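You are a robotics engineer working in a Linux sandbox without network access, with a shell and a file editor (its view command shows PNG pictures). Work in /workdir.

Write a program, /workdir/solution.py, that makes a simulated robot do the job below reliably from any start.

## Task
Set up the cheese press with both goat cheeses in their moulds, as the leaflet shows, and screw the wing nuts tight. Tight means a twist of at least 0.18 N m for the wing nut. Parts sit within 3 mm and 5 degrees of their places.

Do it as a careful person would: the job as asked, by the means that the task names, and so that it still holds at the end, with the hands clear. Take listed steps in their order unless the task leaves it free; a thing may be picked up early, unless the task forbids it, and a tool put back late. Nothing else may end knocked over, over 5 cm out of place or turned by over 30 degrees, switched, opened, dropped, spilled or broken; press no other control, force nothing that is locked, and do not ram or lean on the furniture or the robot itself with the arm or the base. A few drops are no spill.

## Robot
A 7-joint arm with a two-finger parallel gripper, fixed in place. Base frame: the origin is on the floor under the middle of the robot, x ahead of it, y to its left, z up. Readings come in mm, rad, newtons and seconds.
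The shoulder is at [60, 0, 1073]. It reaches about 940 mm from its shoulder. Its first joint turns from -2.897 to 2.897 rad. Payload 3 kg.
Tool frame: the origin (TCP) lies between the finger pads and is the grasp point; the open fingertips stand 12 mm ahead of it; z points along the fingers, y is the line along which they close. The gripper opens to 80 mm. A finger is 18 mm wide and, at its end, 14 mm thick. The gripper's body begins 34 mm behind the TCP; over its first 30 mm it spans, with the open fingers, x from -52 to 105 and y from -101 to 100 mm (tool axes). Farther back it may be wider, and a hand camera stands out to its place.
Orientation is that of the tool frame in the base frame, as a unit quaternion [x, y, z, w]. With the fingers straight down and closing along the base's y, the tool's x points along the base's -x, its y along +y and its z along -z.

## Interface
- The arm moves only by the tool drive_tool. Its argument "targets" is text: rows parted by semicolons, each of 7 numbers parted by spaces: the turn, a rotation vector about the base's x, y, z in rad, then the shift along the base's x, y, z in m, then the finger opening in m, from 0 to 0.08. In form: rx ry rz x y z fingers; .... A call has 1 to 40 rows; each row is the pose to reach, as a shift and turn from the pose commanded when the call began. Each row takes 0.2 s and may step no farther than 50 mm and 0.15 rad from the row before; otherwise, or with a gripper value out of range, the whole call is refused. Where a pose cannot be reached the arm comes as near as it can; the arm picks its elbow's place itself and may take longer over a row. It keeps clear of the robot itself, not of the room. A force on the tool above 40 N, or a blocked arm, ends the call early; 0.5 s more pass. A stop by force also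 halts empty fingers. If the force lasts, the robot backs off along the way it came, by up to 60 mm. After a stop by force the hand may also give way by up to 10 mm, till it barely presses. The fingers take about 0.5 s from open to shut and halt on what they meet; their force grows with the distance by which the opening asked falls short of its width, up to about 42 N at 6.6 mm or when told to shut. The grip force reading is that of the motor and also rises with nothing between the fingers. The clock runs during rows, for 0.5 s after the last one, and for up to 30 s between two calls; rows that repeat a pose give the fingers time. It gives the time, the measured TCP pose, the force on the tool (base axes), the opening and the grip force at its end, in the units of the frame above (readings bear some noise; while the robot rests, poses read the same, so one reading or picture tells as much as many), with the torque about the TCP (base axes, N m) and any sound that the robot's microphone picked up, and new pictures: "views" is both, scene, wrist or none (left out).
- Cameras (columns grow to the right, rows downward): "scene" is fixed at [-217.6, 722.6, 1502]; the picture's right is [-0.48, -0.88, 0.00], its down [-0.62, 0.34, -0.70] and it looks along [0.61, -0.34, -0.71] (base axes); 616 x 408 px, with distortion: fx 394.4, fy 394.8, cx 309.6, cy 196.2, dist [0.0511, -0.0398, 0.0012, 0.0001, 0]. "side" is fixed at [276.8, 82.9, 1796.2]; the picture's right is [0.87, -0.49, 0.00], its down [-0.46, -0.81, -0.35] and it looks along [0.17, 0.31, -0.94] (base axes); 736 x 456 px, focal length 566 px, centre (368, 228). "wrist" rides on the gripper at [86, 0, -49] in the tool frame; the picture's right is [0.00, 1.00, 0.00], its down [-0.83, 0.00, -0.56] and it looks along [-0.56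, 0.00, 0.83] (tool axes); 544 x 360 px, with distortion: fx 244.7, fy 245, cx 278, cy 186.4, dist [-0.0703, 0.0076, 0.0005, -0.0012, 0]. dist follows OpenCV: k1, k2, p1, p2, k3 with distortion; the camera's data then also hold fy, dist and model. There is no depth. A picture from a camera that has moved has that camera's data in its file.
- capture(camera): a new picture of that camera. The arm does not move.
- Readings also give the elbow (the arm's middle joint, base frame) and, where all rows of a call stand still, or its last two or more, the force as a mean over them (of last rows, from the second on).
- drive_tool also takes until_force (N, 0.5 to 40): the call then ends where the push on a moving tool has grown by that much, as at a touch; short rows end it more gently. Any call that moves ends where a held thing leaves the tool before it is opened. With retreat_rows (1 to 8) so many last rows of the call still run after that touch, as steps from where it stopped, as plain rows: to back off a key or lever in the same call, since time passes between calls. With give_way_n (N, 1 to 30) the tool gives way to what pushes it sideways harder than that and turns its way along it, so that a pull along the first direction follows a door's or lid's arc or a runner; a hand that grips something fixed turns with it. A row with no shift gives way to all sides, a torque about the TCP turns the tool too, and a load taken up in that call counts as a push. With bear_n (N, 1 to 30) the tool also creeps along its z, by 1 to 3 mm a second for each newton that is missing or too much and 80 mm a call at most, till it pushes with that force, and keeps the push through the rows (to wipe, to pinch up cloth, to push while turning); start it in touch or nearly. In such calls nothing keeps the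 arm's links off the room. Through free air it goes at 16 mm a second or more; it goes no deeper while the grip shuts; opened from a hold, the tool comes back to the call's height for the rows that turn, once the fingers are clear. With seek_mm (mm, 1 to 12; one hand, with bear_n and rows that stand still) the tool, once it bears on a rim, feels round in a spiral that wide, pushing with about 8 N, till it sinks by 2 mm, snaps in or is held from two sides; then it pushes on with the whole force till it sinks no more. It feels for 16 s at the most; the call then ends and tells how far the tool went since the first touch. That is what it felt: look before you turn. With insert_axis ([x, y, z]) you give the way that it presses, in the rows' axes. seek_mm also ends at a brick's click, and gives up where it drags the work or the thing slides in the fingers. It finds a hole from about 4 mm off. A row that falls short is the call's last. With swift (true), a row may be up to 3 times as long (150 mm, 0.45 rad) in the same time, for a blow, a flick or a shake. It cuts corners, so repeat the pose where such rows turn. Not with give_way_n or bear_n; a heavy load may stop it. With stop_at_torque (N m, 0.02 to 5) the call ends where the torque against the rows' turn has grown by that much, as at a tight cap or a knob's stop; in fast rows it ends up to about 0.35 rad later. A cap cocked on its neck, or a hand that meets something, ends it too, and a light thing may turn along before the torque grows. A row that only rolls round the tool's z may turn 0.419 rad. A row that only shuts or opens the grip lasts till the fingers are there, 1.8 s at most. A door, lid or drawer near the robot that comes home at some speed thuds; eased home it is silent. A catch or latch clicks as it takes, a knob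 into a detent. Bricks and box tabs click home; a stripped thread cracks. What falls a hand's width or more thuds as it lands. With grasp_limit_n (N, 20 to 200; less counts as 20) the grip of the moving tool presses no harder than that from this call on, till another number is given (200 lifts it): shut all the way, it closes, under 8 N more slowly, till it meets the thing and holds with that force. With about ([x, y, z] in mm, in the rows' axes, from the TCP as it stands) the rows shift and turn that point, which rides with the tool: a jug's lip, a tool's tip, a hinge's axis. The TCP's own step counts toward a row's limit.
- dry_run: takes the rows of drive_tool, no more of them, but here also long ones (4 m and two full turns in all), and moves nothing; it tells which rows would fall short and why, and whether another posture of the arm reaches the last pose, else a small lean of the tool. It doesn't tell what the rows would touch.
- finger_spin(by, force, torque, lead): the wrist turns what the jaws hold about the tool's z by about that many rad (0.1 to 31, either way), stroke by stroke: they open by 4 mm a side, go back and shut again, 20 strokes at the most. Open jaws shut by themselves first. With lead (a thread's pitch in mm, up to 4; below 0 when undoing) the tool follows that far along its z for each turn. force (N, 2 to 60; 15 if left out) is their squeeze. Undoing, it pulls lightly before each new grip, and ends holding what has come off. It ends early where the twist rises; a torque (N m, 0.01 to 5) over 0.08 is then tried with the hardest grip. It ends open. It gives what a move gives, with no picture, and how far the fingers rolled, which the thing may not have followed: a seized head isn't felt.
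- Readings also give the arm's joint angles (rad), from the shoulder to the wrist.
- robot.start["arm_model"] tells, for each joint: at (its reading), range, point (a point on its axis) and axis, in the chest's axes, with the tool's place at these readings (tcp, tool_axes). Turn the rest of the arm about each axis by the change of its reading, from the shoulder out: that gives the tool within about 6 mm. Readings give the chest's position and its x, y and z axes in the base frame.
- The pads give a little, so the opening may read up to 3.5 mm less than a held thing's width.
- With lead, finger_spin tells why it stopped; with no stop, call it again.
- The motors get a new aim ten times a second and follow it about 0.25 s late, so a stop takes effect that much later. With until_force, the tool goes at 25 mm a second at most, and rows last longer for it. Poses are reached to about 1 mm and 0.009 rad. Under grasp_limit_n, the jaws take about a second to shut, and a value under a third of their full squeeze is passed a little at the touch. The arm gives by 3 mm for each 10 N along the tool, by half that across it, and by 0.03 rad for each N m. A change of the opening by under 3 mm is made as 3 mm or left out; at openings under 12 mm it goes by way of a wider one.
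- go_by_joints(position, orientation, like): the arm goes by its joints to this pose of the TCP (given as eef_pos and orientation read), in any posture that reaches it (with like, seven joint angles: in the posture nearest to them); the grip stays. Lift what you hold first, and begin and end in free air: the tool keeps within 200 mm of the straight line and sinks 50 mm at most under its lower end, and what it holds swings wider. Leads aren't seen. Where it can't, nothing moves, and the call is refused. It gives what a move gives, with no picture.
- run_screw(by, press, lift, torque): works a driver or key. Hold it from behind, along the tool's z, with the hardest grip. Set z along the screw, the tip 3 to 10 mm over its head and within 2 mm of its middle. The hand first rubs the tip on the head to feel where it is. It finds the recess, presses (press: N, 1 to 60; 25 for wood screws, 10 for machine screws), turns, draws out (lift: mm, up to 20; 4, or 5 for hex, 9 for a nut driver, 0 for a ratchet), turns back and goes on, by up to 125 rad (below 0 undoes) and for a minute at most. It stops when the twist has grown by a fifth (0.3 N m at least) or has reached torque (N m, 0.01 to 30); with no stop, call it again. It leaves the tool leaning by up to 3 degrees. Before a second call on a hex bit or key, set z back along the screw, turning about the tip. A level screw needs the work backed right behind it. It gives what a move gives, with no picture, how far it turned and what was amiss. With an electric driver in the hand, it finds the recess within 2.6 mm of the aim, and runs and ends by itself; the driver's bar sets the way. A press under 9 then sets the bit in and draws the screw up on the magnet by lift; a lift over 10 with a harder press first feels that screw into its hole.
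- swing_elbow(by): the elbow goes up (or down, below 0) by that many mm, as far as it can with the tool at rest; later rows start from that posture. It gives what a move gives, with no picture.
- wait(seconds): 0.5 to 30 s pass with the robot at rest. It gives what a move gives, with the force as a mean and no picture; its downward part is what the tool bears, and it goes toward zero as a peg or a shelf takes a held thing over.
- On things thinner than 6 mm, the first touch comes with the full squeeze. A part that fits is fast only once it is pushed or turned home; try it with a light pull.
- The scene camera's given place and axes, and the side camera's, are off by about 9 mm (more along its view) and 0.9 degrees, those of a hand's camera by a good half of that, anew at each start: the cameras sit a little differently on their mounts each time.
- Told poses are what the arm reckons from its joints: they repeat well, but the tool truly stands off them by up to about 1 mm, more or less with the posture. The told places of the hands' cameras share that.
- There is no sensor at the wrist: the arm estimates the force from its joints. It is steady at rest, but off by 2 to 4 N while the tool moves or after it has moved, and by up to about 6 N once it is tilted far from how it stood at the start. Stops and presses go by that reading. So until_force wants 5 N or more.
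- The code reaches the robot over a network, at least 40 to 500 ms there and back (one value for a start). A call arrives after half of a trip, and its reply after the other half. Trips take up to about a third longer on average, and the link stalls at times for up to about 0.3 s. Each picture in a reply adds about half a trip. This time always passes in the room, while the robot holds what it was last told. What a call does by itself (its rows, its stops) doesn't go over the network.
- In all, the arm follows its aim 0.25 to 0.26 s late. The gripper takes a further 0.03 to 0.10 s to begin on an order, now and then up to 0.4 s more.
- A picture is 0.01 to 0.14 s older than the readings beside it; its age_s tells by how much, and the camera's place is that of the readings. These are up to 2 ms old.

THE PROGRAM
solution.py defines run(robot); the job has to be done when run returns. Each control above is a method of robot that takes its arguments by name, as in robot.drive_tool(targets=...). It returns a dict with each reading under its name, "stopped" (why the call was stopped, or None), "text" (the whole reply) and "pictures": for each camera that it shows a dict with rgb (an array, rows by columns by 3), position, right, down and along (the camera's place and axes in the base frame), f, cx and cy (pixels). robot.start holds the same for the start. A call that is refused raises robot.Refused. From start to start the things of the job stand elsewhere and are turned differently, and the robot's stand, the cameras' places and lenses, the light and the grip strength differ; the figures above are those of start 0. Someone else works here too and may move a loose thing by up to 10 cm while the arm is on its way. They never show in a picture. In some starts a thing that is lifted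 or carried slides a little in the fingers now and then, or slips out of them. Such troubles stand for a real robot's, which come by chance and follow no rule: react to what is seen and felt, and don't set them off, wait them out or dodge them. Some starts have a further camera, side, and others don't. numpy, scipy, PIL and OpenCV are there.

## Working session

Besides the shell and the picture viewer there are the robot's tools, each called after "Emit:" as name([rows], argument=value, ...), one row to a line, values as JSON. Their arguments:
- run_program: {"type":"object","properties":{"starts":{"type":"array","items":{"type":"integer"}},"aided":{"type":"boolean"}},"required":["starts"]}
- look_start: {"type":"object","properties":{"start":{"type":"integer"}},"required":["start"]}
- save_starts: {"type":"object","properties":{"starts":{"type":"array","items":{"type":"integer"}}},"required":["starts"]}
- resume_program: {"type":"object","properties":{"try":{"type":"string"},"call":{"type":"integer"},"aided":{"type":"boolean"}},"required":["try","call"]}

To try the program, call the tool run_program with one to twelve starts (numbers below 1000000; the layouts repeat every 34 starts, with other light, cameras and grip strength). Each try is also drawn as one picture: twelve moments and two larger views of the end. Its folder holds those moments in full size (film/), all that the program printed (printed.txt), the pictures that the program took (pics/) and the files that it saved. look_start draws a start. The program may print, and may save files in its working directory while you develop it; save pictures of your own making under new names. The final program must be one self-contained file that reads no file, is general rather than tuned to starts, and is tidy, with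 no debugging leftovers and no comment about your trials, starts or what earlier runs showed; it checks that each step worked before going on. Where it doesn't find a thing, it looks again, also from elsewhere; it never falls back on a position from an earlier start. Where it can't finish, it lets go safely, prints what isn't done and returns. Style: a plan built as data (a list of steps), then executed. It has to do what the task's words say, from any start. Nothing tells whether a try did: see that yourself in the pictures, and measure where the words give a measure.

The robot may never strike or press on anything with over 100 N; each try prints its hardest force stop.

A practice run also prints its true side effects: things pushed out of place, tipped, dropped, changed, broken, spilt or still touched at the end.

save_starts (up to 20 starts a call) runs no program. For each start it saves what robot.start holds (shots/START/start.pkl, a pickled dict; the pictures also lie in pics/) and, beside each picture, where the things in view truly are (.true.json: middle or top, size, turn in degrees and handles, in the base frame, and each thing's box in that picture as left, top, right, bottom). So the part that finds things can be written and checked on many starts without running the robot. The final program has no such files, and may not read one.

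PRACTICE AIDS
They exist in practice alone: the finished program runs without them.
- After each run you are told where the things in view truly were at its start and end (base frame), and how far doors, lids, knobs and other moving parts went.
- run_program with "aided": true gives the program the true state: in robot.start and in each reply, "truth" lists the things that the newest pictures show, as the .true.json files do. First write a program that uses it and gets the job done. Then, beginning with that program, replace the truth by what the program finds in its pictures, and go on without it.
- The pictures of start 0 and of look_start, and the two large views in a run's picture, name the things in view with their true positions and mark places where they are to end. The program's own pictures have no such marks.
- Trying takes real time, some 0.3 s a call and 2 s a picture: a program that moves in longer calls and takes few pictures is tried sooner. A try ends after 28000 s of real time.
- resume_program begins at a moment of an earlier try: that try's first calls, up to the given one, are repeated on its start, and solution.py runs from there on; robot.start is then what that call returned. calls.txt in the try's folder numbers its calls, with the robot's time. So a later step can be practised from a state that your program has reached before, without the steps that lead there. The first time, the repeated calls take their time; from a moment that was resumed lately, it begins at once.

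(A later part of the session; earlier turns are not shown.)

```bash
cd /workdir && cat src/g_bench.py src/h_grips.py
```

```text
# ---------------------------------------------------------------- what stands where

INVENTORY = {"leaflet": 1, "mould board": 1, "curd board": 1, "pan": 1, "mould": 2, "cheese": 2, "bar": 1,
             "follower": 2, "nut": 2}


class Bench:
    """The things on the table, kept up to date from the hand camera's pictures."""

    def __init__(self, hand):
        self.hand, self.arm, self.palette = hand, hand.arm, Palette()
        self.things, self.views, self.table_z = [], [], TABLE_Z
        self.base = None

    def of_kind(self, kind):
        return [t for t in self.things if t.kind == kind]

    def others(self, thing):
        return [t for t in self.things if t is not thing]

    def relief(self, without=None):
        return Relief(self.others(without), self.table_z)

    def ground(self, p):
        """A level pose on the table under p, turned as the press is."""
        return Pose(turn(Z, heading(self.base.pose.R[:, 0])), (p[0], p[1], self.table_z))

    def go(self, goal, relief=None, load=None, opening=None):
        """Move to the goal and take a picture there."""
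        self.hand.opening = self.hand.opening if opening is None else opening
        way = route(self.hand, goal, relief or self.relief(), load)
        if way is None:
            raise Setback("there is no clear way for the hand")
        stopped = self.hand.drive(way + [goal], views="wrist")
        if stopped:
            raise Setback(f"the hand was stopped on its way ({stopped})")
        self.views.append(self.hand.look())
        return self.views[-1]

    def look_at(self, target, distance, relief=None, unlike=(), subject=None):
        """Take a picture of the target, from about that far and from another side than the poses in unlike."""
        relief = relief or self.relief()
        poses = [viewpoint(self.arm, target, distance * k, yaw, lean) for k in (1, 1.25, 1.6, 2.1)
                 for yaw in range(-80, 190, 20) for lean in (-20, 0, 20, 40)]
        joints, slack, room = relief.arm_room(self.arm, poses)
        eyes = np.array([pose(NOMINAL_MOUNT.p) for pose in poses]) - target
        costs = np.linalg.norm(eyes, axis=1) / distance * 2 + 0.25 * np.abs(joints - self.hand.joints).max(1)
        costs += 4 * (0.72 - unit(eyes)[:, 2]).clip(0)
        for pose in unlike:
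            costs += 6 * (unit(eyes) @ unit(pose(NOMINAL_MOUNT.p) - target) - 0.7).clip(0)
        clear = (slack > 0.2) & (room >= 18) & (relief.finger_room(poses, OPEN, np.inf) >= 18)
        order = [i for i in np.argsort(costs) if clear[i]]
        if subject:
            points = subject.pose(subject.shape.core)
            shown = {i: unhidden(points, eyes[i] + target, self.others(subject)).mean() for i in order[:40]}
            order = sorted(shown, key=lambda i: costs[i] - 3 * shown[i])
        for i in order[:6]:
            if route(self.hand, poses[i], relief):
                return self.go(poses[i], relief, opening=OPEN)
        raise Setback("there is no place to look from")

    def overlook(self, zones, yaw, lean):
        """Take a picture of each zone from above everything."""
        ceiling = Relief([], self.table_z, LEAFLET_H)
        for zone in sorted(zones, key=lambda z: np.linalg.norm(z - self.hand.pose.p)):
            poses = [viewpoint(self.arm, zone, distance, yaw, lean) for distance in range(300, 640, 10)]
            slack = self.arm.solve(poses)[1]
            high = [pose for pose, s in zip(poses, slack) if pose.p[2] > self.table_z + LEAFLET_H + 42 and s > 0.05]
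            relief = self.relief() if self.of_kind("leaflet") else ceiling
            if high and route(self.hand, high[0], relief):
                self.go(high[0], relief, opening=OPEN)

    def find_base(self):
        ceiling = Relief([], self.table_z, LEAFLET_H)
        self.hand.line(self.hand.pose.shifted(Z * max(1100 - self.hand.pose.p[2], 1)))
        for azimuth, radius in ((15, 430), (-25, 480), (55, 480), (15, 620), (-70, 430), (100, 430)):
            spot = self.arm.shoulder * (1, 1, 0) + turn(Z, azimuth) @ X * radius
            self.go(self.arm.upright_at(spot + Z * 1130), ceiling)
            middle = Pose(turn(Z, azimuth), spot * 1.1 + Z * TABLE_Z)
            for base in Search("base", self.views[-2:], [], self.palette, middle, (380, 560)).find(1):
                away = base.pose.R[:, 1] @ (base.pose.p - self.arm.shoulder) > 0
                base.pose = Pose(turn(Z, heading(base.pose.R[:, 0]) + 180 * (not away)), (*base.pose.p[:2], TABLE_Z))
                return base
        raise Setback("the press's base is nowhere to be seen")

    def survey(self):
        """Find the base, learn on it how the camera sits, and find everything else."""
        self.base = self.find_base()
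        self.things = [self.base]
        zones = self.base.pose([(-290, 40, 0), (0, 40, 0), (270, 50, 0)])
        self.overlook(zones, 0, 0)
        self.overlook(zones, 140, 20)
        fit([self.base], self.views, reaches=(20, 16, 12, 9, 6, 4, 3, 2), mount=self.hand.mount)
        self.palette.adapt(self.base, self.views)
        self.complete(["leaflet"])
        far_views, close = list(self.views), []
        relief = Relief(self.things, self.table_z, LOOSE_HEIGHT if self.of_kind("leaflet") else LEAFLET_H)
        for _ in range(3):
            close.append(self.look_at(self.base.pose(Z * 45), 210, relief, [view.tool() for view in close]))
        fit([self.base], self.views, reaches=(8, 6, 4, 3, 2, 2, 1.5, 1, 1), mount=self.hand.mount)
        if support(self.base, close)[0] < 0.45:
            raise Setback("the pictures of the base do not agree with one another")
        self.views = far_views
        self.complete(INVENTORY)

    def missing(self, kinds):
        return [kind for kind in kinds if len(self.of_kind(kind)) < INVENTORY[kind]]

    def search(self, kinds, middle, reach):
        for kind in self.missing(kinds):
            search = Search(kind, self.views[-9:], self.things, self.palette, self.ground(middle), reach)
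            self.things += search.find(INVENTORY[kind] - len(self.of_kind(kind)))

    def complete(self, kinds):
        """Search the pictures for what is missing of these kinds, and take more of them while anything is."""
        for zones, yaw, lean in (([], 0, 0), ([(-300, 60), (0, 90), (290, 70)], 70, 10),
                                 ([(-380, 150), (-330, -120), (0, -140), (330, -120), (380, 150)], -30, 10)):
            if self.missing(kinds):
                self.overlook([self.base.pose((u, v, 0)) for u, v in zones], yaw, lean)
                self.search(kinds, self.base.pose(Y * 40), (570, 330))

    def refit(self, thing, hold, held):
        """Fit a thing to the pictures, and tell how well the latest bears it out (None: it does not show there)."""
        others = self.others(thing) + list(held)
        if support(thing, self.views[-1:], others)[1] < 2 * thing.shape.radius:
            return None
        trial = Thing(thing.kind, thing.pose)
        fit([trial], best_views(thing, self.views), others, (3, 2, 1.4, 1, 1), hold)
        share = support(trial, self.views[-1:], others)[0]
        if share > 0.35:
            thing.pose = trial.pose
        return share

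    def review(self, thing, hold=3.0, held=()):
        """Check in the latest picture that the thing is where it was."""
        share = self.refit(thing, hold, held)
        if share is not None and share < 0.4:
            thing.quality = 0.0
            raise Setback(f"the {thing.kind} is not where it was")

    def inspect(self, thing):
        """Look at a thing closely from two sides, and tell whether it is about where it was."""
        self.views = []
        for _ in range(2):
            self.look_at(thing.centre(), 130 + 0.6 * thing.shape.radius, None, [v.tool() for v in self.views], thing)
        upright = KINDS[thing.kind].sections and thing.pose.tilt() < 40
        poses = leanings(thing.kind, thing.pose) if upright else [thing.pose] + attitudes(thing.kind, thing.centre())
        found = best_fit(thing.kind, poses, self.views, self.others(thing), self.palette)
        if found.quality > 0.48:
            thing.pose, thing.quality = found.pose, found.quality
        return found.quality > 0.48

    def refind(self, thing):
        """Look for a thing that is not where it was: nearby first, then everywhere."""
        print(f"Looking for the {thing.kind} again.")
        known = self.others(thing)
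        self.things, self.views = list(known), []
        try:
            relief = Relief(known, self.table_z, LOOSE_HEIGHT)
            for _ in range(3):
                self.look_at(thing.centre(), 270, relief, [view.tool() for view in self.views])
            self.search([thing.kind], thing.centre(), [150 + thing.shape.radius] * 2)
            self.complete([thing.kind])
        finally:
            found = self.things[len(known):]
            self.things = known + [thing] + found[1:]
        if not found:
            raise Setback(f"the {thing.kind} is nowhere to be seen")
        thing.pose, thing.quality = found[0].pose, found[0].quality

    def locate(self, thing):
        """Bring a thing's pose up to date, wherever it has got to."""
        if thing.quality == 0 or not self.inspect(thing):
            thing.quality = 0.0
            self.refind(thing)
            if not self.inspect(thing):
                thing.quality = 0.0
                raise Setback(f"what looked like the {thing.kind} is not it")

    def clearings(self, thing, relief):
        """Level spots beside and before the press, those near the thing and within easy reach first."""
        spots = self.base.pose([(x, y, 0) for x in range(-360, 361, 30) for y in range(-90, 91, 30)])
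        heights = relief.heights(spots[:, None] + [turn(Z, a) @ X * r for r in range(0, 49, 8) for a in range(0, 360, 15)])
        spots[:, 2] = heights[..., 0].mean(1)
        spots = spots[(heights[..., 3].max(1) - heights[..., 0].min(1) < 2.5) & (spots[:, 2] < self.table_z + BOARD_H + 3)]
        hands = [[self.arm.upright_at(spot + Z * 16, yaw) for spot in spots] for yaw in (0, 90)]
        cramped = sum(relief.arm_room(self.arm, poses)[2] < 9 for poses in hands if poses)
        reach = np.linalg.norm((spots - self.arm.shoulder)[:, :2], axis=1)
        way = np.linalg.norm(spots - thing.pose.p, axis=1)
        return spots[np.argsort(way + 3 * (np.abs(reach - 560) - 120).clip(0) + 400 * cramped)]


# ---------------------------------------------------------------- ways to hold the parts

class Grip:
    """The tool's pose in a part's frame, the width that it holds there, and how little it is liked.

    A makeshift grip only serves to bring the part to where it can be taken better."""

    def __init__(self, pose, width, cost=0.0, gap=7.0, makeshift=False):
        self.pose, self.width, self.cost, self.opening, self.makeshift = pose, width, cost, width + 2 * gap, makeshift


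def pinch(x, y, tips, yaw, pitch):
    """Fingers from above, leaning by pitch about the line on which they close, with their lowest corner at tips."""
    R, lean = turn(Z, yaw) @ DOWN @ turn(Y, pitch), np.radians(pitch)
    return Pose(R, (x, y, tips + 7 * np.cos(lean) + 9 * abs(np.sin(lean))) - 5 * R[:, 2])


def grips_for(thing, relief):
    if thing.kind == "nut":
        return nut_grips(thing, relief)
    if thing.kind == "pan":
        return [Grip(pinch(x, side * 38, 6, yaw, pitch), 2, (pitch / 15) ** 2 + abs(x) / 3, gap) for x in (0, -4, 4)
                for side in SIDES for yaw in (0, 180) for pitch in range(-40, 41, 10) for gap in (6, 3.5)]
    if thing.kind == "bar":
        return list(bar_grips())
    width, tips = {"mould": (56, MOULD_H - 18), "cheese": (46, CHEESE_H - 14), "follower": (22, FOLLOWER_H - 15)}[thing.kind]
    if thing.pose.tilt() < 40:
        return [Grip(pinch(0, 0, tips, yaw, pitch), width, (pitch / 18) ** 2 + 7 / gap, gap)
                for yaw in range(0, 360, 15) for pitch in range(-60, 61, 10) for gap in (7, 3.5)]
    level = heading(thing.pose.R[2])
    return [Grip(pinch(0, 0, tips - 3, level + yaw, pitch), width) for yaw in (0, 180) for pitch in range(-180, 180, 5)]


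def bar_grips():
    """Pinches across the bar, also shallow ones, and askew ones that take it by two opposite edges."""
    for roll, depth, x, side, pitch, gap in product(range(-40, 41, 10), (11, 8, 5.5, 4), range(-105, 106, 15), SIDES,
                                                    (0, -15, 15, -35, 35), (7, 4.5)):
        cos, sin = np.cos(np.radians(roll)), abs(np.sin(np.radians(roll)))
        if depth > 3.9 + abs(pitch) / 15:
            tool = pinch(x * side, 0, BAR_H / 2 * cos - 15 * sin - depth, 90 + 90 * side, pitch)
            cost = (pitch / 15) ** 2 + (roll / 10) ** 2 + abs(x - 15) / 20 + 30 / depth + 7 / gap
            yield Grip(Pose(turn(X, roll), Z * BAR_H / 2) @ tool, 30 * cos + BAR_H * sin, cost, gap,
                       abs(roll) > 10 or abs(x) > 70)


def bite(tools, points):
    """How closing jaws meet the points, for each tool pose: the middle and the width of what they hold, how far
    within its pad the weaker contact lies, and a cost for contacts that are askew, pointed or off the pads' middle."""
    x, y, z = np.moveaxis(placed(points, [tool.inv() for tool in tools]), -1, 0)
    depth = np.minimum(9 - np.abs(x), 12 - z)
    fronts = np.array([np.where(depth > -1, side * y, -99) for side in SIDES])
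    reach = fronts.max(-1)
    touched = (fronts > reach[..., None] - 0.8) & (depth > 0)
    low, high = (sign * np.where(touched, sign * np.array([x, z])[:, None], 99).min(-1) for sign in (1, -1))
    width = reach.sum(0)
    askew = np.degrees(np.arctan2(np.linalg.norm((low.max(1) - high.min(1)).clip(0), axis=0), width))
    cost = (askew / 12) ** 2 + 4 / (2 + (high - low)[0].max(0).clip(0)) + np.abs(high + low)[0].max(0) / 16
    return (reach[1] - reach[0]) / 2, width, np.where(touched, depth, 0).max(-1).min(0) * (askew < 24), cost


def nut_grips(nut, relief):
    """Level pinches of a nut as it lies, from all sides and as low as the ground lets the fingers go.

    Only those across both wing tips, or across the boss of an upright nut, can set it on a rod."""
    points, wings = nut.pose(nut.shape.points), heading(nut.pose.R[:, 0])
    ways = [(yaw, along, lift, pitch) for yaw in range(0, 360, 15) for along in range(-16, 17, 4) for lift in (0, 7, 12)
            for pitch in (0, -5, 5, -15, 15, -25, 25, -35, 35, -45, 45)]
    tools = [pinch(*(nut.centre() + turn(Z, wings + yaw) @ X * along)[:2], points[:, 2].min() + lift, wings + yaw, pitch)
             for yaw, along, lift, pitch in ways]
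    middles, widths, holds, _ = bite(tools, points)
    keep = np.flatnonzero(holds > 2)
    tools = [tools[i] @ Pose(p=Y * middles[i]) for i in keep]
    grips = []
    for gap in (10.0, 6.0, 3.0):
        swept = np.concatenate([finger_points(tools, widths[keep] + 2 * g) for g in (0, gap / 2, gap)], 1)
        raised = [tool.shifted(Z * rise) for tool, rise in zip(tools, (relief.shortfall(swept) + 1.2).clip(0))]
        for i, tool, _, width, hold, cost in zip(keep, raised, *bite(raised, points)):
            yaw, _, _, pitch = ways[i]
            if hold > min(2 + 0.07 * abs(pitch), 3.2) and width > widths[i] - 2:
                proper = width > 40 if yaw % 180 == 90 else yaw % 180 == 0 and width > 17 and nut.pose.tilt() < 25
                cost += 8 / hold + (pitch / 45) ** 2 + 3 / gap
                grips.append(Grip(nut.pose.inv() @ tool, width, cost, gap, not proper))
    return grips
```

```bash
cd /workdir && cat src/i_moves.py src/j_screw.py src/k_job.py src/z_run.py
```

```text
# ---------------------------------------------------------------- picking up and putting down

class Goal:
    """Where a part is to go.

    seats(): the poses that will do, which follow the guides as these are seen afresh; drop: how far above
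    its seat the part may be let go; slack: how far above it may come to rest; press: how far it may sink on."""

    def __init__(self, seats, guides=(), drop=0.0, slack=3.0, press=6.0):
        self.seats, self.guides, self.drop, self.slack, self.press = seats, guides, drop, slack, press


class Mover:
    """Carries one part at a time."""
    SHIFTS = [(0, 0, 0), (0, 0, 0), (1.5, 0, 0), (-1.5, 0, 0), (0, 1.5, 0), (0, -1.5, 0)]

    def __init__(self, bench):
        self.bench, self.hand = bench, bench.hand
        self.held = self.in_hand = self.width = None

    def strain(self, tools, opening, relief):
        """A cost for each tool pose: low where there is room and the joints are free, infinite where it can't be."""
        costs = np.full(len(tools), np.inf)
        fingers = relief.finger_room(tools, opening)
        fit_for = [i for i, tool in enumerate(tools) if fingers[i] >= 1.5 and tool.R[2, 2] < 0.2]
        if fit_for:
            slack, room = relief.arm_room(self.hand.arm, [tools[i] for i in fit_for])[1:]
            cost = 6 / fingers[fit_for] + 15 / room.clip(1) + 0.35 / slack.clip(0.01, 0.8)
            costs[fit_for] = np.where((room >= 4.5) & (slack > 0.03), cost, np.inf)
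        return costs

    def landing(self, seats, in_hand, width, relief, drop):
        """The cheapest of the seats for a part so held: its cost, its index, and the tool's pose for letting go."""
        tools = [seat @ in_hand.inv() for seat in seats]
        rises = (relief.shortfall(finger_points(tools, width + RELEASE)) + 2).clip(0, drop)
        tools = [tool.shifted(Z * rise) for tool, rise in zip(tools, rises)]
        costs = self.strain(tools, width + RELEASE, relief) + rises / 10
        return costs.min(), costs.argmin(), tools[costs.argmin()]

    def choose(self, thing, goals):
        """The first of the goals that can be reached, and the grip that serves best to take the thing there."""
        around, without = self.bench.relief(), self.bench.relief(thing)
        every = sorted(grips_for(thing, without), key=lambda grip: grip.cost)
        for goal in goals:
            best, choice, seats = np.inf, None, goal.seats()
            grips = [grip for grip in every if seats and not (goal.guides and grip.makeshift)]
            while grips and grips[0].cost + 4 < best:
                batch, grips = grips[:500], grips[500:]
                costs = self.strain([thing.pose @ g.pose for g in batch], [g.opening for g in batch], around)
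                costs += [grip.cost for grip in batch]
                for i in np.argsort(costs)[:100]:
                    if costs[i] + 2 < best:
                        cost = costs[i] + self.landing(seats, batch[i].pose.inv(), batch[i].width, without, goal.drop)[0]
                        if cost < best:
                            best, choice = cost, batch[i]
            if choice:
                return goal, choice
        raise Setback(f"the {thing.kind} lies where the fingers can't take it")

    def rest(self, thing, attitudes):
        """The goal of lying in a clearing in one of the attitudes, with its top toward the robot if it is on its side."""
        relief, seats = self.bench.relief(thing), []
        for spot, R, yaw in product(self.bench.clearings(thing, relief), attitudes, range(-60, 121, 30)):
            R = np.eye(3) if R[2, 2] > 0.75 else R
            R = turn(Z, self.hand.arm.azimuth(spot) + 180 - heading(R[:, 2]) + yaw) @ R
            seat = Pose(R, spot - np.r_[(R @ thing.shape.centre)[:2], (thing.shape.corners @ R[2]).min()])
            if len(seats) < 36 and relief.heights(seat(thing.shape.skin)).max() < spot[2] + 2.5:
                seats.append(seat)
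        return Goal(lambda: seats, drop=8.0, slack=8.0)

    def take(self, thing, grip):
        """Pick the thing up. Fingertips that have to be just over the ground feel for it first."""
        hand, bench = self.hand, self.bench
        tool = thing.pose @ grip.pose
        rise = thing.pose(thing.shape.corners)[:, 2].max() + 14 - finger_points([tool], grip.opening)[..., 2].min()
        bench.go(tool.shifted(Z * rise), opening=grip.opening)
        bench.review(thing)
        tool = thing.pose @ grip.pose
        low = bench.relief(thing).shortfall(finger_points([tool], grip.opening))[0] > -2.5
        above, short = tool.shifted(Z * (rise - 3)), tool.shifted(Z * 2 * low)
        stopped = hand.drive(between(hand.pose, above, 10) + between(above, short, 10) + [short], until_force=8)
        bench.views = []
        if low and not stopped:
            hand.line(tool.shifted(-Z * 6), 1.0, until_force=6)
            hand.line(Pose(tool.R, (*tool.p[:2], hand.pose.p[2] + 0.8)))
        if hand.pose.p[2] > tool.p[2] + 3:
            raise Setback(f"the fingers met something on their way down to the {thing.kind}")
        self.squeeze(thing.kind, grip.width)
        if hand.width < 1 or not (grip.makeshift or -4.5 < hand.width - grip.width < 2.5):
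            raise Setback(f"the fingers closed to {hand.width:.0f} mm on the {thing.kind}, not to {grip.width:.0f} mm")
        self.held, self.width, self.in_hand = thing, hand.width, hand.pose.inv() @ thing.pose
        bench.things.remove(thing)
        stopped = hand.line(hand.pose.shifted(Z * 20), 6)
        if stopped or not self.holding():
            raise Setback(f"the {thing.kind} did not come up with the hand")

    def squeeze(self, kind, width):
        """Cheese is held just firmly enough to be carried, and the thin mould with half the force."""
        if kind != "cheese":
            self.hand.grip(0, grasp_limit_n=20 if kind == "mould" else 200)
            return
        for short in (1.2, 1.7, 2.2, 2.7):
            self.hand.drive([self.hand.pose] * 4, [width + 4] + [width - short] * 3)
            if self.hand.reply["gripper_force"] > 2.5:
                return
        raise Setback("the fingers feel no cheese between them")

    def holding(self):
        return self.hand.reply["gripper_force"] > 1 and self.hand.width > max(self.width - 5, 1)

    def examine(self):
        """See from the latest picture how the held part sits in the fingers, where it may have slid."""
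        thing, views = self.held, [self.hand.look()]
        thing.pose = expected = self.hand.pose @ self.in_hand
        fit([thing], views, (), (3, 2, 1.4, 1, 1), hold=8)
        thing.quality = support(thing, views)[0]
        for x, z, pitch in np.ndindex(3, 4, 3):
            if thing.quality < 0.62:
                slid = self.hand.pose @ Pose(turn(Y, 12 * pitch - 12), (6 * x - 6, 0, 5 * z - 5)) @ self.hand.pose.inv()
                trial = Thing(thing.kind, slid @ expected)
                fit([trial], views, (), (5, 4, 3, 2, 1.4, 1, 1), hold=2)
                share = support(trial, views)[0]
                if share > thing.quality + 0.05:
                    thing.pose, thing.quality = trial.pose, share
        if thing.quality < 0.4 or not self.holding():
            raise Setback(f"the {thing.kind} has slipped in the fingers")
        self.in_hand = self.hand.pose.inv() @ thing.pose

    def put(self, goal):
        """Lower the held part onto the best of the goal's seats, trying anew where it sticks, and let it go."""
        hand, bench, thing = self.hand, self.bench, self.held
        relief = bench.relief()
        cost, index, tool = self.landing(goal.seats(), self.in_hand, self.width, relief, goal.drop)
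        if cost == np.inf:
            raise Setback(f"the {thing.kind} can't be put down as it is held")
        load = self.in_hand(thing.shape.skin)
        hover = tool.shifted(Z * (max(relief.shortfall(tool(load), 4), 0) + 8))
        bench.go(hover, relief, load)
        for shift in self.SHIFTS:
            self.examine()
            for guide in goal.guides:
                bench.review(guide, 20, [thing])
            seat = goal.seats()[index]
            cost, _, tool = self.landing([seat], self.in_hand, self.width, bench.relief(), goal.drop)
            if cost == np.inf:
                raise Setback(f"the {thing.kind} can't be put down as it now sits in the fingers")
            tool = tool.shifted(np.array(shift))
            above = tool.shifted(Z * max(hand.pose.p[2] - tool.p[2], 3))
            near = tool.shifted(Z * 3)
            hand.line(above, 8, settle=0)
            hand.drive(between(above, near, 8) + between(near, tool.shifted(-Z * goal.press), 1.2), until_force=8)
            if hand.pose.p[2] - tool.p[2] < goal.slack:
                return self.let_go(seat)
            if not self.holding():
                raise Setback(f"the {thing.kind} left the fingers short of its place")
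            print(f"The {thing.kind} stuck {hand.pose.p[2] - tool.p[2]:.0f} mm above its place.")
            hand.line(above, 8, views="wrist")
            bench.views = [hand.look()]
        raise Setback(f"the {thing.kind} does not go down into its place")

    def let_go(self, seat):
        hand, thing = self.hand, self.held
        hand.grip(self.width + RELEASE + 2)
        thing.pose, self.held = seat, None
        self.bench.things.append(thing)
        hand.line(hand.pose.shifted(Z * 45), 12, views="wrist")
        self.bench.views = [hand.look()]

    def recover(self):
        """After a setback, set down what is still held and bring the empty hand up."""
        hand, thing = self.hand, self.held
        if thing and self.holding():
            try:
                return self.put(self.rest(thing, [(hand.pose @ self.in_hand).R]))
            except Setback as setback:
                print(f"While setting it down: {setback}.")
        if thing:
            if self.holding():
                hand.line(Pose(hand.pose.R, (*hand.pose.p[:2], self.bench.table_z + 10)), 5, until_force=8)
            thing.pose, thing.quality, self.held = hand.pose @ self.in_hand, 0.0, None
            thing.pose.p[2] = self.bench.table_z
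            self.bench.things.append(thing)
        hand.grip(max(hand.width + RELEASE, 30))
        hand.line(hand.pose.shifted(Z * np.clip(self.bench.table_z + 150 - hand.pose.p[2], 1, 60)), 12)


# ---------------------------------------------------------------- turning the nuts

class Screwer:
    """Turns a nut on its rod in strokes of half a turn, holding its boss from above."""
    WOUND_BACK, CLEAR_OF_WINGS, BOSS, OVER_FOOT = 135.0, 56.0, 18.5, 14.5
    TIGHT = 0.42    # N m: enough over the 0.18 asked for to outweigh the noise of the arm's readings

    def __init__(self, bench):
        self.bench, self.hand = bench, bench.hand
        self.start = self.at = self.aim = None
        self.idle_twists = []

    def pose(self, at):
        """The tool's pose so many degrees into a stroke, following the thread."""
        return Pose(self.start.R @ turn(Z, at), self.start.p - Z * THREAD_PITCH * at / 360)

    def roll(self, to, pace):
        return [self.pose(at) for at in np.linspace(self.at, to, int(np.ceil(abs(to - self.at) / pace)) + 1)[1:]]

    def move(self, poses, openings=None, **options):
        stopped = self.hand.drive(poses, openings, self.aim, **options)
        self.aim = self.hand.pose if stopped else poses[-1]
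        return stopped

    def seize(self, nut):
        hand = self.hand
        self.start = hand.arm.upright_at(nut.pose.p + Z * self.OVER_FOOT, self.WOUND_BACK)
        self.at = (heading(self.start.R[:, 0]) - heading(nut.pose.R[:, 0]) + 20) % 180 - 20
        self.start.p[2] += THREAD_PITCH * self.at / 360
        self.aim = self.pose(self.at)
        self.bench.go(self.aim.shifted(Z * 36), opening=self.CLEAR_OF_WINGS)
        self.bench.review(nut)
        self.bench.views = []
        self.start.p[:2] = nut.pose.p[:2]
        self.aim = self.pose(self.at)
        if hand.line(self.aim, 10, until_force=8):
            raise Setback("the fingers met something on their way down to the nut")
        self.close()

    def close(self):
        self.idle_twists.append(self.hand.twist)
        self.hand.grip(0, grasp_limit_n=200)
        if abs(self.hand.width - self.BOSS) > 2.5:
            raise Setback(f"the fingers closed to {self.hand.width:.0f} mm, not on the nut's boss")

    def wind_back(self):
        self.start, self.at = self.start.shifted(-Z * THREAD_PITCH / 2), self.at - 180
        back = [Pose(self.start.R @ turn(Z, at), self.pose(self.at).p) for at in self.at + np.arange(7, -1, -1) * 22.5]
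        rows = [self.aim] + back + back[-1:]
        if self.move(rows, [self.CLEAR_OF_WINGS] * len(rows)):
            raise Setback("the hand could not turn back around the nut")
        self.close()

    def turn(self, degrees, pace, twist):
        """Turn on by that much, at so many degrees a row; tell whether the twist grew by that much first."""
        while degrees > 0.5:
            if self.at > 179:
                self.wind_back()
            to = min(self.at + degrees, 180)
            rows = self.roll(to, pace)[:39]
            stopped = self.move(rows + rows[-1:], stop_at_torque=twist)
            reached = (heading((self.start.R.T @ self.aim.R)[:, 0]) + 90) % 360 - 90
            degrees, self.at = degrees - (reached - self.at), reached
            if stopped and "torque" not in stopped:
                raise Setback(f"the nut could not be turned ({stopped})")
            if stopped:
                return True
        return False

    def tighten(self):
        """Turn on in ever smaller steps till three of them in a row have taken the twist of a tight nut."""
        twists, turned = [0.0] * 3, 0
        while np.mean(twists[-3:]) < self.TIGHT or min(twists[-3:]) < self.TIGHT / 2:
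            if turned > 1440:
                raise Setback("the nut turns without getting tight")
            step = np.interp(max(twists[-2:]), (0.12, 0.2, self.TIGHT), (60, 24, 8))
            stopped = self.turn(step, 6, 0.7)
            twists.append(self.TIGHT if stopped else self.hand.twist - np.median(self.idle_twists))
            turned += step
        return np.mean(twists[-3:])

    def release(self, nut):
        """Let go, and note that the nut has come along with the fingers."""
        nut.pose = Pose(turn(Z, heading(self.aim.R[:, 0])), (*nut.pose.p[:2], self.aim.p[2] - self.OVER_FOOT))
        self.move([self.aim] * 2, [self.CLEAR_OF_WINGS] * 2)
        self.hand.line(self.hand.pose.shifted(Z * 40), 12)


# ---------------------------------------------------------------- the job

LEVELS = {"pan": 15.0, "mould": 18.5, "cheese": 23.0, "follower": 57.0, "bar": 97.0, "nut": ROD_TOP - 5}
SPANS = {"pan": 0.0, "mould": SEAT_X, "cheese": SEAT_X, "follower": SEAT_X, "bar": 0.0, "nut": ROD_X}


class Job:
    """The steps of setting up the press. Each one checks its result and raises a Setback if it is amiss."""

    def __init__(self, robot):
        self.hand = Hand(robot)
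        self.bench = Bench(self.hand)
        self.mover, self.screwer = Mover(self.bench), Screwer(self.bench)
        self.parts, self.tries = {}, Counter()

    def survey(self):
        self.bench.survey()

    def seat(self, kind, side):
        """The place of a part in the press; what goes into a mould follows that mould."""
        base = self.bench.base.pose
        seat = Pose(base.R, base((side * SPANS[kind], 0, LEVELS[kind])))
        if kind in ("cheese", "follower"):
            seat.p[:2] = self.parts["mould", side].pose(Z * MOULD_H)[:2]
        return seat

    def goal(self, kind, side):
        spins = (0, 180) if kind in ("pan", "bar") else range(0, 360, 15)
        guide = self.parts["mould", side] if kind in ("cheese", "follower") else self.bench.base
        leeway = {"cheese": dict(drop=45.0, press=0.0), "follower": dict(drop=10.0), "nut": dict(slack=2.0, press=0.0)}
        return Goal(lambda: [self.seat(kind, side) @ Pose(turn(Z, spin)) for spin in spins], [guide], **leeway.get(kind, {}))

    def seated(self, thing, side):
        """Whether a part, as last seen, is in its place. A nut is so anywhere on its rod."""
        seat = self.seat(thing.kind, side)
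        off = seat.inv()(thing.centre()) - thing.shape.centre
        askew = angle(thing.pose.R[:, 0], seat.R[:, 0]) if thing.kind in ("pan", "bar") else 0
        low = off[2] < 2.5 if thing.kind == "nut" else abs(off[2]) < 3
        return np.hypot(*off[:2]) < 3 and low and min(askew, 180 - askew) < 4 and thing.pose.tilt() < 7

    def spare(self, kind):
        """The loose part of that kind to take next: the least tried, and of those the nearest to the robot."""
        def loose():
            return [t for t in self.bench.of_kind(kind) if t not in self.parts.values()]
        if not loose():
            self.bench.complete([kind])
        if not loose():
            raise Setback(f"no {kind} is to be seen")
        return min(loose(), key=lambda t: (self.tries[t], np.linalg.norm(t.pose.p - self.hand.arm.shoulder)))

    def stages(self, thing):
        """Goals on the way for a part that can't go straight to its place: turned toward upright, or only moved."""
        tilt = thing.pose.tilt()
        if thing.kind != "nut" and 40 < tilt < 135:
            yield self.mover.rest(thing, [np.eye(3)])
        if tilt > (105 if thing.kind == "nut" else 135):
            yield self.mover.rest(thing, [turn(X, 90) @ turn(Z, a) for a in range(0, 360, 180 if thing.kind == "nut" else 30)])
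        yield self.mover.rest(thing, [thing.pose.R])

    def place(self, kind, side):
        """Bring a part into its place, unless it is there; after a setback, its twin is tried first."""
        thing = self.parts.pop((kind, side), None) or self.spare(kind)
        self.tries[thing] += 1
        if self.bench.base.quality == 0:
            self.bench.locate(self.bench.base)
        for _ in range(5):
            self.bench.locate(thing)
            if self.seated(thing, side):
                break
            final = self.goal(kind, side)
            goal, grip = self.mover.choose(thing, chain([final], self.stages(thing)))
            self.mover.take(thing, grip)
            self.mover.put(goal)
            if goal is final and (self.bench.refit(thing, 3.0, ()) or 0) > 0.5 and self.seated(thing, side):
                break
        else:
            raise Setback(f"the {kind} does not stay in its place")
        self.parts[kind, side] = thing

    def gap(self, side):
        """See to it that the nut is on its rod, and tell how far it is above the top of a level bar."""
        self.place("nut", side)
        return self.bench.base.pose.inv()(self.parts["nut", side].pose.p)[2] - LEVELS["bar"] - BAR_H

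    def run_down(self, side):
        """Screw a nut down till it meets the bar, but no farther: alone it would only tip the bar."""
        gap = self.gap(side)
        while gap > 1.5:
            nut = self.parts["nut", side]
            self.screwer.seize(nut)
            stiff = self.screwer.turn(360 * gap / THREAD_PITCH, 18, 0.7)
            self.screwer.release(nut)
            before, gap = gap, self.gap(side)
            if gap > max(1.5, before - 0.7):
                raise Setback("the nut is stiff on its rod" if stiff else "the nut does not go down its rod")

    def tighten(self, side):
        self.run_down(side)
        nut = self.parts["nut", side]
        self.screwer.seize(nut)
        twist = self.screwer.tighten()
        self.screwer.release(nut)
        print(f"The nut took a twist of {twist:.2f} N m.")

    def check(self):
        """Look at the finished press from three sides. The followers' height vouches for the hidden cheeses."""
        bench = self.bench
        bench.views = []
        for _ in range(3):
            bench.look_at(bench.base.pose(Z * 80), 220, None, [view.tool() for view in bench.views])
        for (kind, side), thing in self.parts.items():
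            if kind != "cheese":
                fit([thing], bench.views, bench.others(thing), (3, 2, 1.4, 1, 1), hold=10)
                thing.quality = support(thing, bench.views, bench.others(thing))[0]
                if thing.quality < 0.35 or not self.seated(thing, side):
                    raise Setback(f"the {kind} is not in its place")

    def withdraw(self):
        hand = self.hand
        hand.line(hand.pose.shifted(Z * np.clip(self.bench.table_z + 280 - hand.pose.p[2], 1, 150)), 20)


# ---------------------------------------------------------------- the plan

HANDS = {-1: "left", 1: "right"}
PLAN = [
    ("find the press and its parts", Job.survey),
    ("set the pan on the base", Job.place, "pan", 0),
    *[(f"stand the {HANDS[side]} mould in the pan", Job.place, "mould", side) for side in SIDES],
    *[(f"put a cheese into the {HANDS[side]} mould", Job.place, "cheese", side) for side in SIDES],
    *[(f"put a follower on the {HANDS[side]} cheese", Job.place, "follower", side) for side in SIDES],
    ("lay the bar over the rods", Job.place, "bar", 0),
    *[(f"set a wing nut on the {HANDS[side]} rod", Job.place, "nut", side) for side in SIDES],
    *[(f"run the {HANDS[side]} nut down to the bar", Job.run_down, side) for side in SIDES],
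    *[(f"tighten the {HANDS[side]} nut", Job.tighten, side) for side in reversed(SIDES)],
    ("check the finished press", Job.check),
]
ATTEMPTS = 5


def guarded(robot, what, action, *arguments):
    """Carry out an action, and tell whether it went without a setback."""
    try:
        action(*arguments)
        return True
    except (Setback, robot.Refused) as setback:
        print(f"Trying to {what}: {setback}.")
        return False


def run(robot):
    job = Job(robot)
    for number, (what, action, *arguments) in enumerate(PLAN):
        for _ in range(ATTEMPTS):
            if guarded(robot, what, action, job, *arguments):
                break
            guarded(robot, "free the hand", job.mover.recover)
        else:
            print("Not done:", "; ".join(step[0] for step in PLAN[number:]))
            break
    else:
        print("The press is set up and both nuts are tight.")
    guarded(robot, "lift the hand clear", job.withdraw)
```

```bash
cd /workdir && cat build.sh mk.sh mkfull.sh cover.sh dev/trace.py dev/full.py dev/mock.py dev/cover.py dev/lib.py; ls runs tmp
```

```text
#!/bin/bash
cd /workdir; cat src/[a-y]_*.py ${1:-src/z_run.py} > solution.py
#!/bin/bash
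cd /workdir; cat dev/trace.py $1 > tmp/main.py; ./build.sh tmp/main.py; (cd tmp; python3 -c "import sys; sys.path.insert(0,'..'); import solution"); date -u
#!/bin/bash
cd /workdir; cat src/z_run.py dev/trace.py dev/full.py > tmp/main.py; ./build.sh tmp/main.py; (cd tmp; python3 -c "import sys; sys.path.insert(0,'..'); import solution"); date -u
#!/bin/bash
cd /workdir; export OMP_NUM_THREADS=1 OPENBLAS_NUM_THREADS=1; (python3 dev/cover.py 4 6 11 13 18 19 20 > tmp/c1.txt 2>&1 & python3 dev/cover.py 26 29 31 33 7 8 9 > tmp/c2.txt 2>&1; wait); cat tmp/c1.txt tmp/c2.txt


# ---- dev only: record every call, log, checkpoints
import pickle as _pk, time as _tm, sys as _sys, os as _os
_LOG=open('log.txt','w'); _T0=_tm.time()
def log(*a):
    print('%4.0f'%(_tm.time()-_T0),*a,file=_LOG,flush=True)
def f1(v): return '['+' '.join('%.1f'%x for x in np.ravel(v))+']'
def fp(a,b):
    s=a.step_to(b); return 'd'+f1(s[3:])+' r'+f1(np.degrees(s[:3]))
class Rec:
    def __init__(s,robot,n=0):
        s.robot,s.start,s.Refused,s.n,s.tape,s.truth=robot,robot.start,robot.Refused,n,[('start',{},robot.start)],[]
    def __getattr__(s,name):
        def call(**k):
            s.n+=1
            r=getattr(s.robot,name)(**k); s.tape.append((name,k,r))
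            if r.get('truth'): s.truth=r['truth']
            o={a:b for a,b in k.items() if a!='targets'}
            rows=k['targets'].count(';')+1 if 'targets' in k else ''
            if 'eef_pos' in r: log(f'#{s.n}',name[:5],rows,o or '','t%.0f'%r['time_s'],f1(r['eef_pos']),'F'+f1(r['wrist_force']),'M%.2f'%r['moment'][2],'w%.1f g%.1f'%(r['grip_width'],r['gripper_force']),'q3 %.2f q7 %.2f'%(r['joint angles'][2],r['joint angles'][6]),r['stopped'] or '',*[f'{a}={r[a]}' for a in r if 'sound' in a])
            return r
        return call
    def save(s): _pk.dump(s.tape,open('tape.pkl','wb'))
_NAMES={'cheese press base':'base','whey pan':'pan','cheese mould':'mould','fresh goat cheese':'cheese','wooden follower':'follower','pressure bar':'bar','wing nut':'nut'}
def versus(rec,t):
    c=[x for x in rec.truth if _NAMES.get(x['name'])==t.kind]
    if not c: return ''
    x=min(c,key=lambda x:np.linalg.norm(x['centre']-t.centre()))
    return 'err'+f1(t.centre()-x['centre'])+' tilt %.1f/%d'%(t.pose.tilt(),x['tilt'])
def save_state(rec,job,name,**extra):
    bench=job.bench; h=bench.hand
    _pk.dump(dict(n=rec.n,start={k:v for k,v in rec.start.items() if k!='pictures'},things=[(t.kind,t.pose.R,t.pose.p,t.quality,False) for t in bench.things],parts={k:bench.things.index(t) for k,t in job.parts.items() if t in bench.things},mount=(h.mount.error.R,h.mount.error.p),bias=(h.bias.R,h.bias.p),opening=h.opening,green=bench.palette.green,tints=bench.palette.tints,table_z=bench.table_z,**extra),open(f'state_{name}.pkl','wb'))

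def load_state(robot,path):
    S=_pk.load(open(path,'rb')); rec=Rec(robot,S['n']); rec.start=S['start']; job=Job(rec); hand=job.hand; hand.mount.error=Pose(*S['mount']); hand.bias=Pose(*S['bias']); hand.opening=S['opening']; hand.read(robot.start)
    bench=job.bench; bench.palette.green,bench.palette.tints,bench.table_z=S['green'],S['tints'],S['table_z']
    for k,R,p,q,fx in S['things']:
        t=Thing(k,Pose(R,p)); t.quality=q; bench.things.append(t)
    bench.base=bench.of_kind('base')[0]
    job.parts={k:bench.things[i] for k,i in S.get('parts',{}).items()}
    if 'parts' not in S:
        for t,x in zip(bench.things,S['things']):
            if x[4]: job.parts[t.kind,0 if t.kind in('pan','bar') else int(np.sign(bench.base.pose.inv()(t.pose.p)[0]))]=t
    return rec,job,S
def _wrap(cls,name,before=None,after=None):
    f=getattr(cls,name)
    def g(self,*a,**k):
        x=before(self,*a,**k) if before else None
        r=f(self,*a,**k)
        if after: after(self,x,r,*a,**k)
        return r
    setattr(cls,name,g)
def _att(t): return 'tilt %.0f roll %.0f'%(t.pose.tilt(),np.degrees(np.arcsin(t.pose.R[2,0])))
_wrap(Bench,'inspect',lambda s,t:t.pose,lambda s,p0,r,t:log('INSPECT',t.kind,r,'q%.2f'%t.quality,f1(t.centre()),fp(p0,t.pose),_att(t),versus(s.hand.robot,t)))
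_wrap(Bench,'refit',lambda s,t,*a:t.pose,lambda s,p0,r,t,*a:log('REFIT',t.kind,r and 'q%.2f'%r,fp(p0,t.pose),versus(s.hand.robot,t)))
_wrap(Bench,'refind',None,lambda s,x,r,t:log('REFOUND',t.kind,'q%.2f'%t.quality,f1(t.centre()),_att(t)))
_wrap(Bench,'survey',None,lambda s,x,r:log('SURVEY','mount',fp(Pose(),s.hand.mount.error),'base',f1(s.base.pose.p),' '.join('%s:%.2f'%(t.kind[:4],t.quality) for t in s.things)))
_wrap(Mover,'choose',None,lambda s,x,r,t,goals:log('CHOOSE',t.kind,'final' if r[0].guides else 'rest','w%.0f o%.0f c%.1f %s lean %.0f'%(r[1].width,r[1].opening,r[1].cost,'makeshift'*r[1].makeshift,angle((t.pose@r[1].pose).R[:,2],-Z))))
_wrap(Mover,'examine',lambda s:s.in_hand,lambda s,h0,r:log('EXAM','q%.2f'%s.held.quality,fp(h0,s.in_hand)))
_wrap(Mover,'let_go',lambda s,seat:log('LETGO gap %.1f'%((s.hand.pose@s.in_hand).p[2]-seat.p[2]),'lean %.0f'%angle(s.hand.pose.R[:,2],-Z)))
_wrap(Job,'gap',None,lambda s,x,r,side:log('GAP',side,'%.2f'%r))
_wrap(Setback,'__init__',lambda s,*a:log('SETBACK',*a))
_wrap(Job,'seated',None,lambda s,x,r,t,side:log('SEATED',t.kind,side,r,'q%.2f'%t.quality,f1(s.seat(t.kind,side).inv()(t.centre())-t.shape.centre),'tilt %.1f'%t.pose.tilt()) if np.linalg.norm(s.seat(t.kind,side).p-t.pose.p)<25 else None)
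_wrap(Screwer,'tighten',lambda s:s.hand.robot.n,lambda s,n,r:log('TIGHT %.2f'%r,'calls',s.hand.robot.n-n))

_run=run
def run(robot):
    rec=Rec(robot); jobs=[]
    init=Job.__init__
    def keep(s,r): init(s,r); jobs.append(s)
    Job.__init__=keep
    g=guarded
    def traced(robot,what,action,*a):
        log('STEP',what,'call',rec.n)
        if jobs[0].bench.base and not jobs[0].mover.held: save_state(rec,jobs[0],str(rec.n),step=what)
        return g(robot,what,action,*a)
    globals()['guarded']=traced
    try: _run(rec)
    except Exception:
        import traceback; print(traceback.format_exc()[-900:])
    log('END',[(t['name'][-4:],t['centre'],t['tilt']) for t in rec.truth]); rec.save()
# kinematic mock: runs the program's logic with perfect knowledge and blank pictures
import sys,pickle,os,time,numpy as np
os.chdir('/workdir/tmp'); sys.path.insert(0,'/workdir')
import solution as S
from solution import Pose,Rotation,Z,X,Y,turn
class Mock:
    class Refused(Exception): pass
    def __init__(s,start,now=None):
        s.start=now or start; s.arm=S.Kinematics(start); r=s.start; s.pose=Pose(Rotation.from_quat(r['orientation']).as_matrix(),r['eef_pos']); s.w=80.; s.t=0; s.block=0; s.worst=9
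        s.pic=dict(pickle.load(open('/workdir/shots/0/start.pkl','rb'))['pictures']['wrist']); s.pic['rgb']=s.pic['rgb']*0+128; s.pics=0
    def reply(s,views=None,stopped=None):
        q,sl=s.arm.solve([s.pose]); r={'time_s':s.t,'eef_pos':list(s.pose.p),'orientation':list(Rotation.from_matrix(s.pose.R).as_quat()),'grip_width':s.w,'gripper_force':10*(s.block>0),'wrist_force':[0,0,0],'moment':[0,0,0.5*(s.block==18)],'joint angles':list(q[0]),'stopped':stopped,'text':'','pictures':{}}
        if sl[0]<0: print('UNREACHABLE',s.pose.p)
        if views:
            c=s.pose@S.NOMINAL_MOUNT; s.pics+=1; r['pictures']['wrist']=dict(s.pic,position=c.p,right=c.R[:,0],down=c.R[:,1],along=c.R[:,2])
        return r
    def capture(s,camera): return s.reply(camera)
    def wait(s,seconds): s.t+=seconds; return s.reply()
    def drive_tool(s,targets,views=None,**k):
        rows=np.array([r.split() for r in targets.split(';')],float); assert len(rows)<=40; prev=s.pose
        for r in rows:
            p=s.pose.nudged(r[:6]*(1,1,1,1e3,1e3,1e3)); d=prev.step_to(p); a=np.linalg.norm(d[:3]); roll=abs(d[:3]@p.R[:,2])>0.999*a
            assert np.linalg.norm(d[3:])<=50 and a<=(0.419 if roll else 0.15) and 0<=r[6]<=.08,(d,r); prev=p
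        if k.get('until_force')==6 and len(rows)>3: p=p.shifted(Z*6)
        s.pose=p; s.w=max(rows[-1,6]*1000,s.block); s.t+=.2*len(rows)+.8
        if rows[-1,6]*1000>s.block+3: s.block=0
        return s.reply(views)
def stub(robot):
    S.support=lambda *a,**k:(0.8,1000.); S.fit=lambda *a,**k:None; S.Palette.match=lambda *a:1.0
    sq=S.Mover.__dict__.get('_sq') or S.Mover.squeeze; S.Mover._sq=sq
    def squeeze(self,kind,width): robot.block=max(width-1,2); self.hand.grip(0)
    def close(self): self.idle_twists.append(0); robot.block=18; self.hand.grip(0)
    S.Screwer.close=close
    S.Mover.squeeze=squeeze
if __name__=='__main__':
    tape=pickle.load(open(sys.argv[1]+'/tape.pkl','rb')); n=int(sys.argv[2])
    robot=Mock(pickle.load(open('/workdir/shots/0/start.pkl','rb')),[r for a,k,r in tape][n]); stub(robot); t=time.time(); S.run(robot); print('mock done',robot.t,robot.pics,time.time()-t)
# planner coverage: whole plan on the kinematic mock, with surveyed poses
import sys,pickle,re,time,io,contextlib
sys.path.insert(0,'/workdir/dev')
from mock import *
GT=pickle.load(open('/workdir/tmp/gt.pkl','rb'))
def one(n,things):
    robot=Mock(pickle.load(open(f'/workdir/shots/{n}/start.pkl','rb'))); stub(robot)
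    def survey(b):
        b.things=[]
        for k,R,p in things:
            t=S.Thing(k,Pose(R,p)); t.quality=.8; b.things.append(t)
        b.base=b.of_kind('base')[0]; b.hand.line(b.hand.pose.shifted(Z*90))
    S.Bench.survey=survey
    S._LOG=io.StringIO(); t=time.time(); out=io.StringIO()
    with contextlib.redirect_stdout(out): S._run(S.Rec(robot))
    L=S._LOG.getvalue().split('\n')
    print(n,'t %.0f cpu %.0f'%(robot.t,time.time()-t),' '.join(l.split()[2][:3]+(':rest' if 'rest' in l else '')+':'+l.split()[-1]+('(%s)'%' '.join(l.split()[4:7]) if l.split()[2] in('nut','bar') else '') for l in L if 'CHOOSE' in l))
    for l in dict.fromkeys(out.getvalue().split('\n')):
        if l and 'took a twist' not in l and 'is set up' not in l and 'Not done' not in l: print('    ',l[:150])
    sys.stdout.flush()
if __name__=='__main__':
    for f,(m,th) in GT.items():
        n=int(re.search(r'start(\d+)',f).group(1))
        if len(sys.argv)>1 and str(n) not in sys.argv[1:]: continue
        one(n,[x[:3] for x in th])
import sys,pickle,glob,time; sys.path[:0]=['/workdir/dev','/workdir/tmp']
exec(compile(''.join(open(f).read() for f in sorted(glob.glob('/workdir/src/[a-y]_*.py'))),'all','exec'))
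from mont import mont
np.set_printoptions(precision=3,suppress=True,linewidth=200)
def draw(things,view,s=4,crop=None,others=(),r=1):
    im=cv2.resize(view.rgb[...,::-1].astype(np.uint8),None,fx=s,fy=s,interpolation=cv2.INTER_CUBIC); al=[]
    for t in things:
        c=Contour(t,view,others); al.append(c.uv)
        for u in (c.uv+.5)*s-.5: cv2.circle(im,(int(round(u[0])),int(round(u[1]))),r,(0,0,255),-1)
    if crop:
        al=np.vstack(al)
        if len(al)==0: return im[:100,:100]*0
        c=(al.min(0)+al.max(0))/2*s; h=int((al.max(0)-al.min(0)).max()*s/2+crop*s)
        im=cv2.getRectSubPix(im,(2*h,2*h),tuple(map(float,c)))
    return im
def dataset(f,GT={}):
    if not GT: GT.update(pickle.load(open('/workdir/tmp/gt.pkl','rb')))
    D=pickle.load(open(f,'rb')); M=Mount(); M.error=Pose().nudged(GT[f][0])
    return [View(p,M,80) for n,p,t in D],[Thing(k,Pose(R,p)) for k,R,p,q,t in GT[f][1]],M
FILES=sorted(glob.glob('/workdir/runs/00[56]_start*/data.pkl'))
runs:
003_start0
004_start24
005_start4
005_start6
006_start11
006_start13
006_start18
006_start19
006_start20
006_start26
006_start29
006_start31
006_start33
006_start7
006_start8
006_start9
007_start0
008_start0
009_start0
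010_start0
011_start0
012_start0
013_start0
014_start0
015_start0
016_start0
017_start0
018_start0

tmp:
b1.py
b2.py
b3.py
b4.py
b5.py
b6.py
c1.txt
c2.txt
col.py
col2.py
cols.pkl
grid.png
gt.pkl
h1.py
h2.py
h3.py
h4.py
leaf.png
log.txt
m1.png
m2.png
main.py
mont.py
mount24.pkl
n1.py
n2.py
o0
o1
state_bar.pkl
state_cheeses.pkl
state_down.pkl
state_followers.pkl
state_moulds.pkl
state_nuts.pkl
state_over.pkl
state_pan.pkl
state_perched.pkl
state_seated.pkl
state_staged.pkl
state_stood.pkl
state_tight.pkl
tape.pkl
tr.py
v.png
v1.py
v2.py
v3.py
v4.py
v5.py
v6.py
xlib.py
```

```bash
cd /workdir && ./mkfull.sh
```

```text
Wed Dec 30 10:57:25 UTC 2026
```

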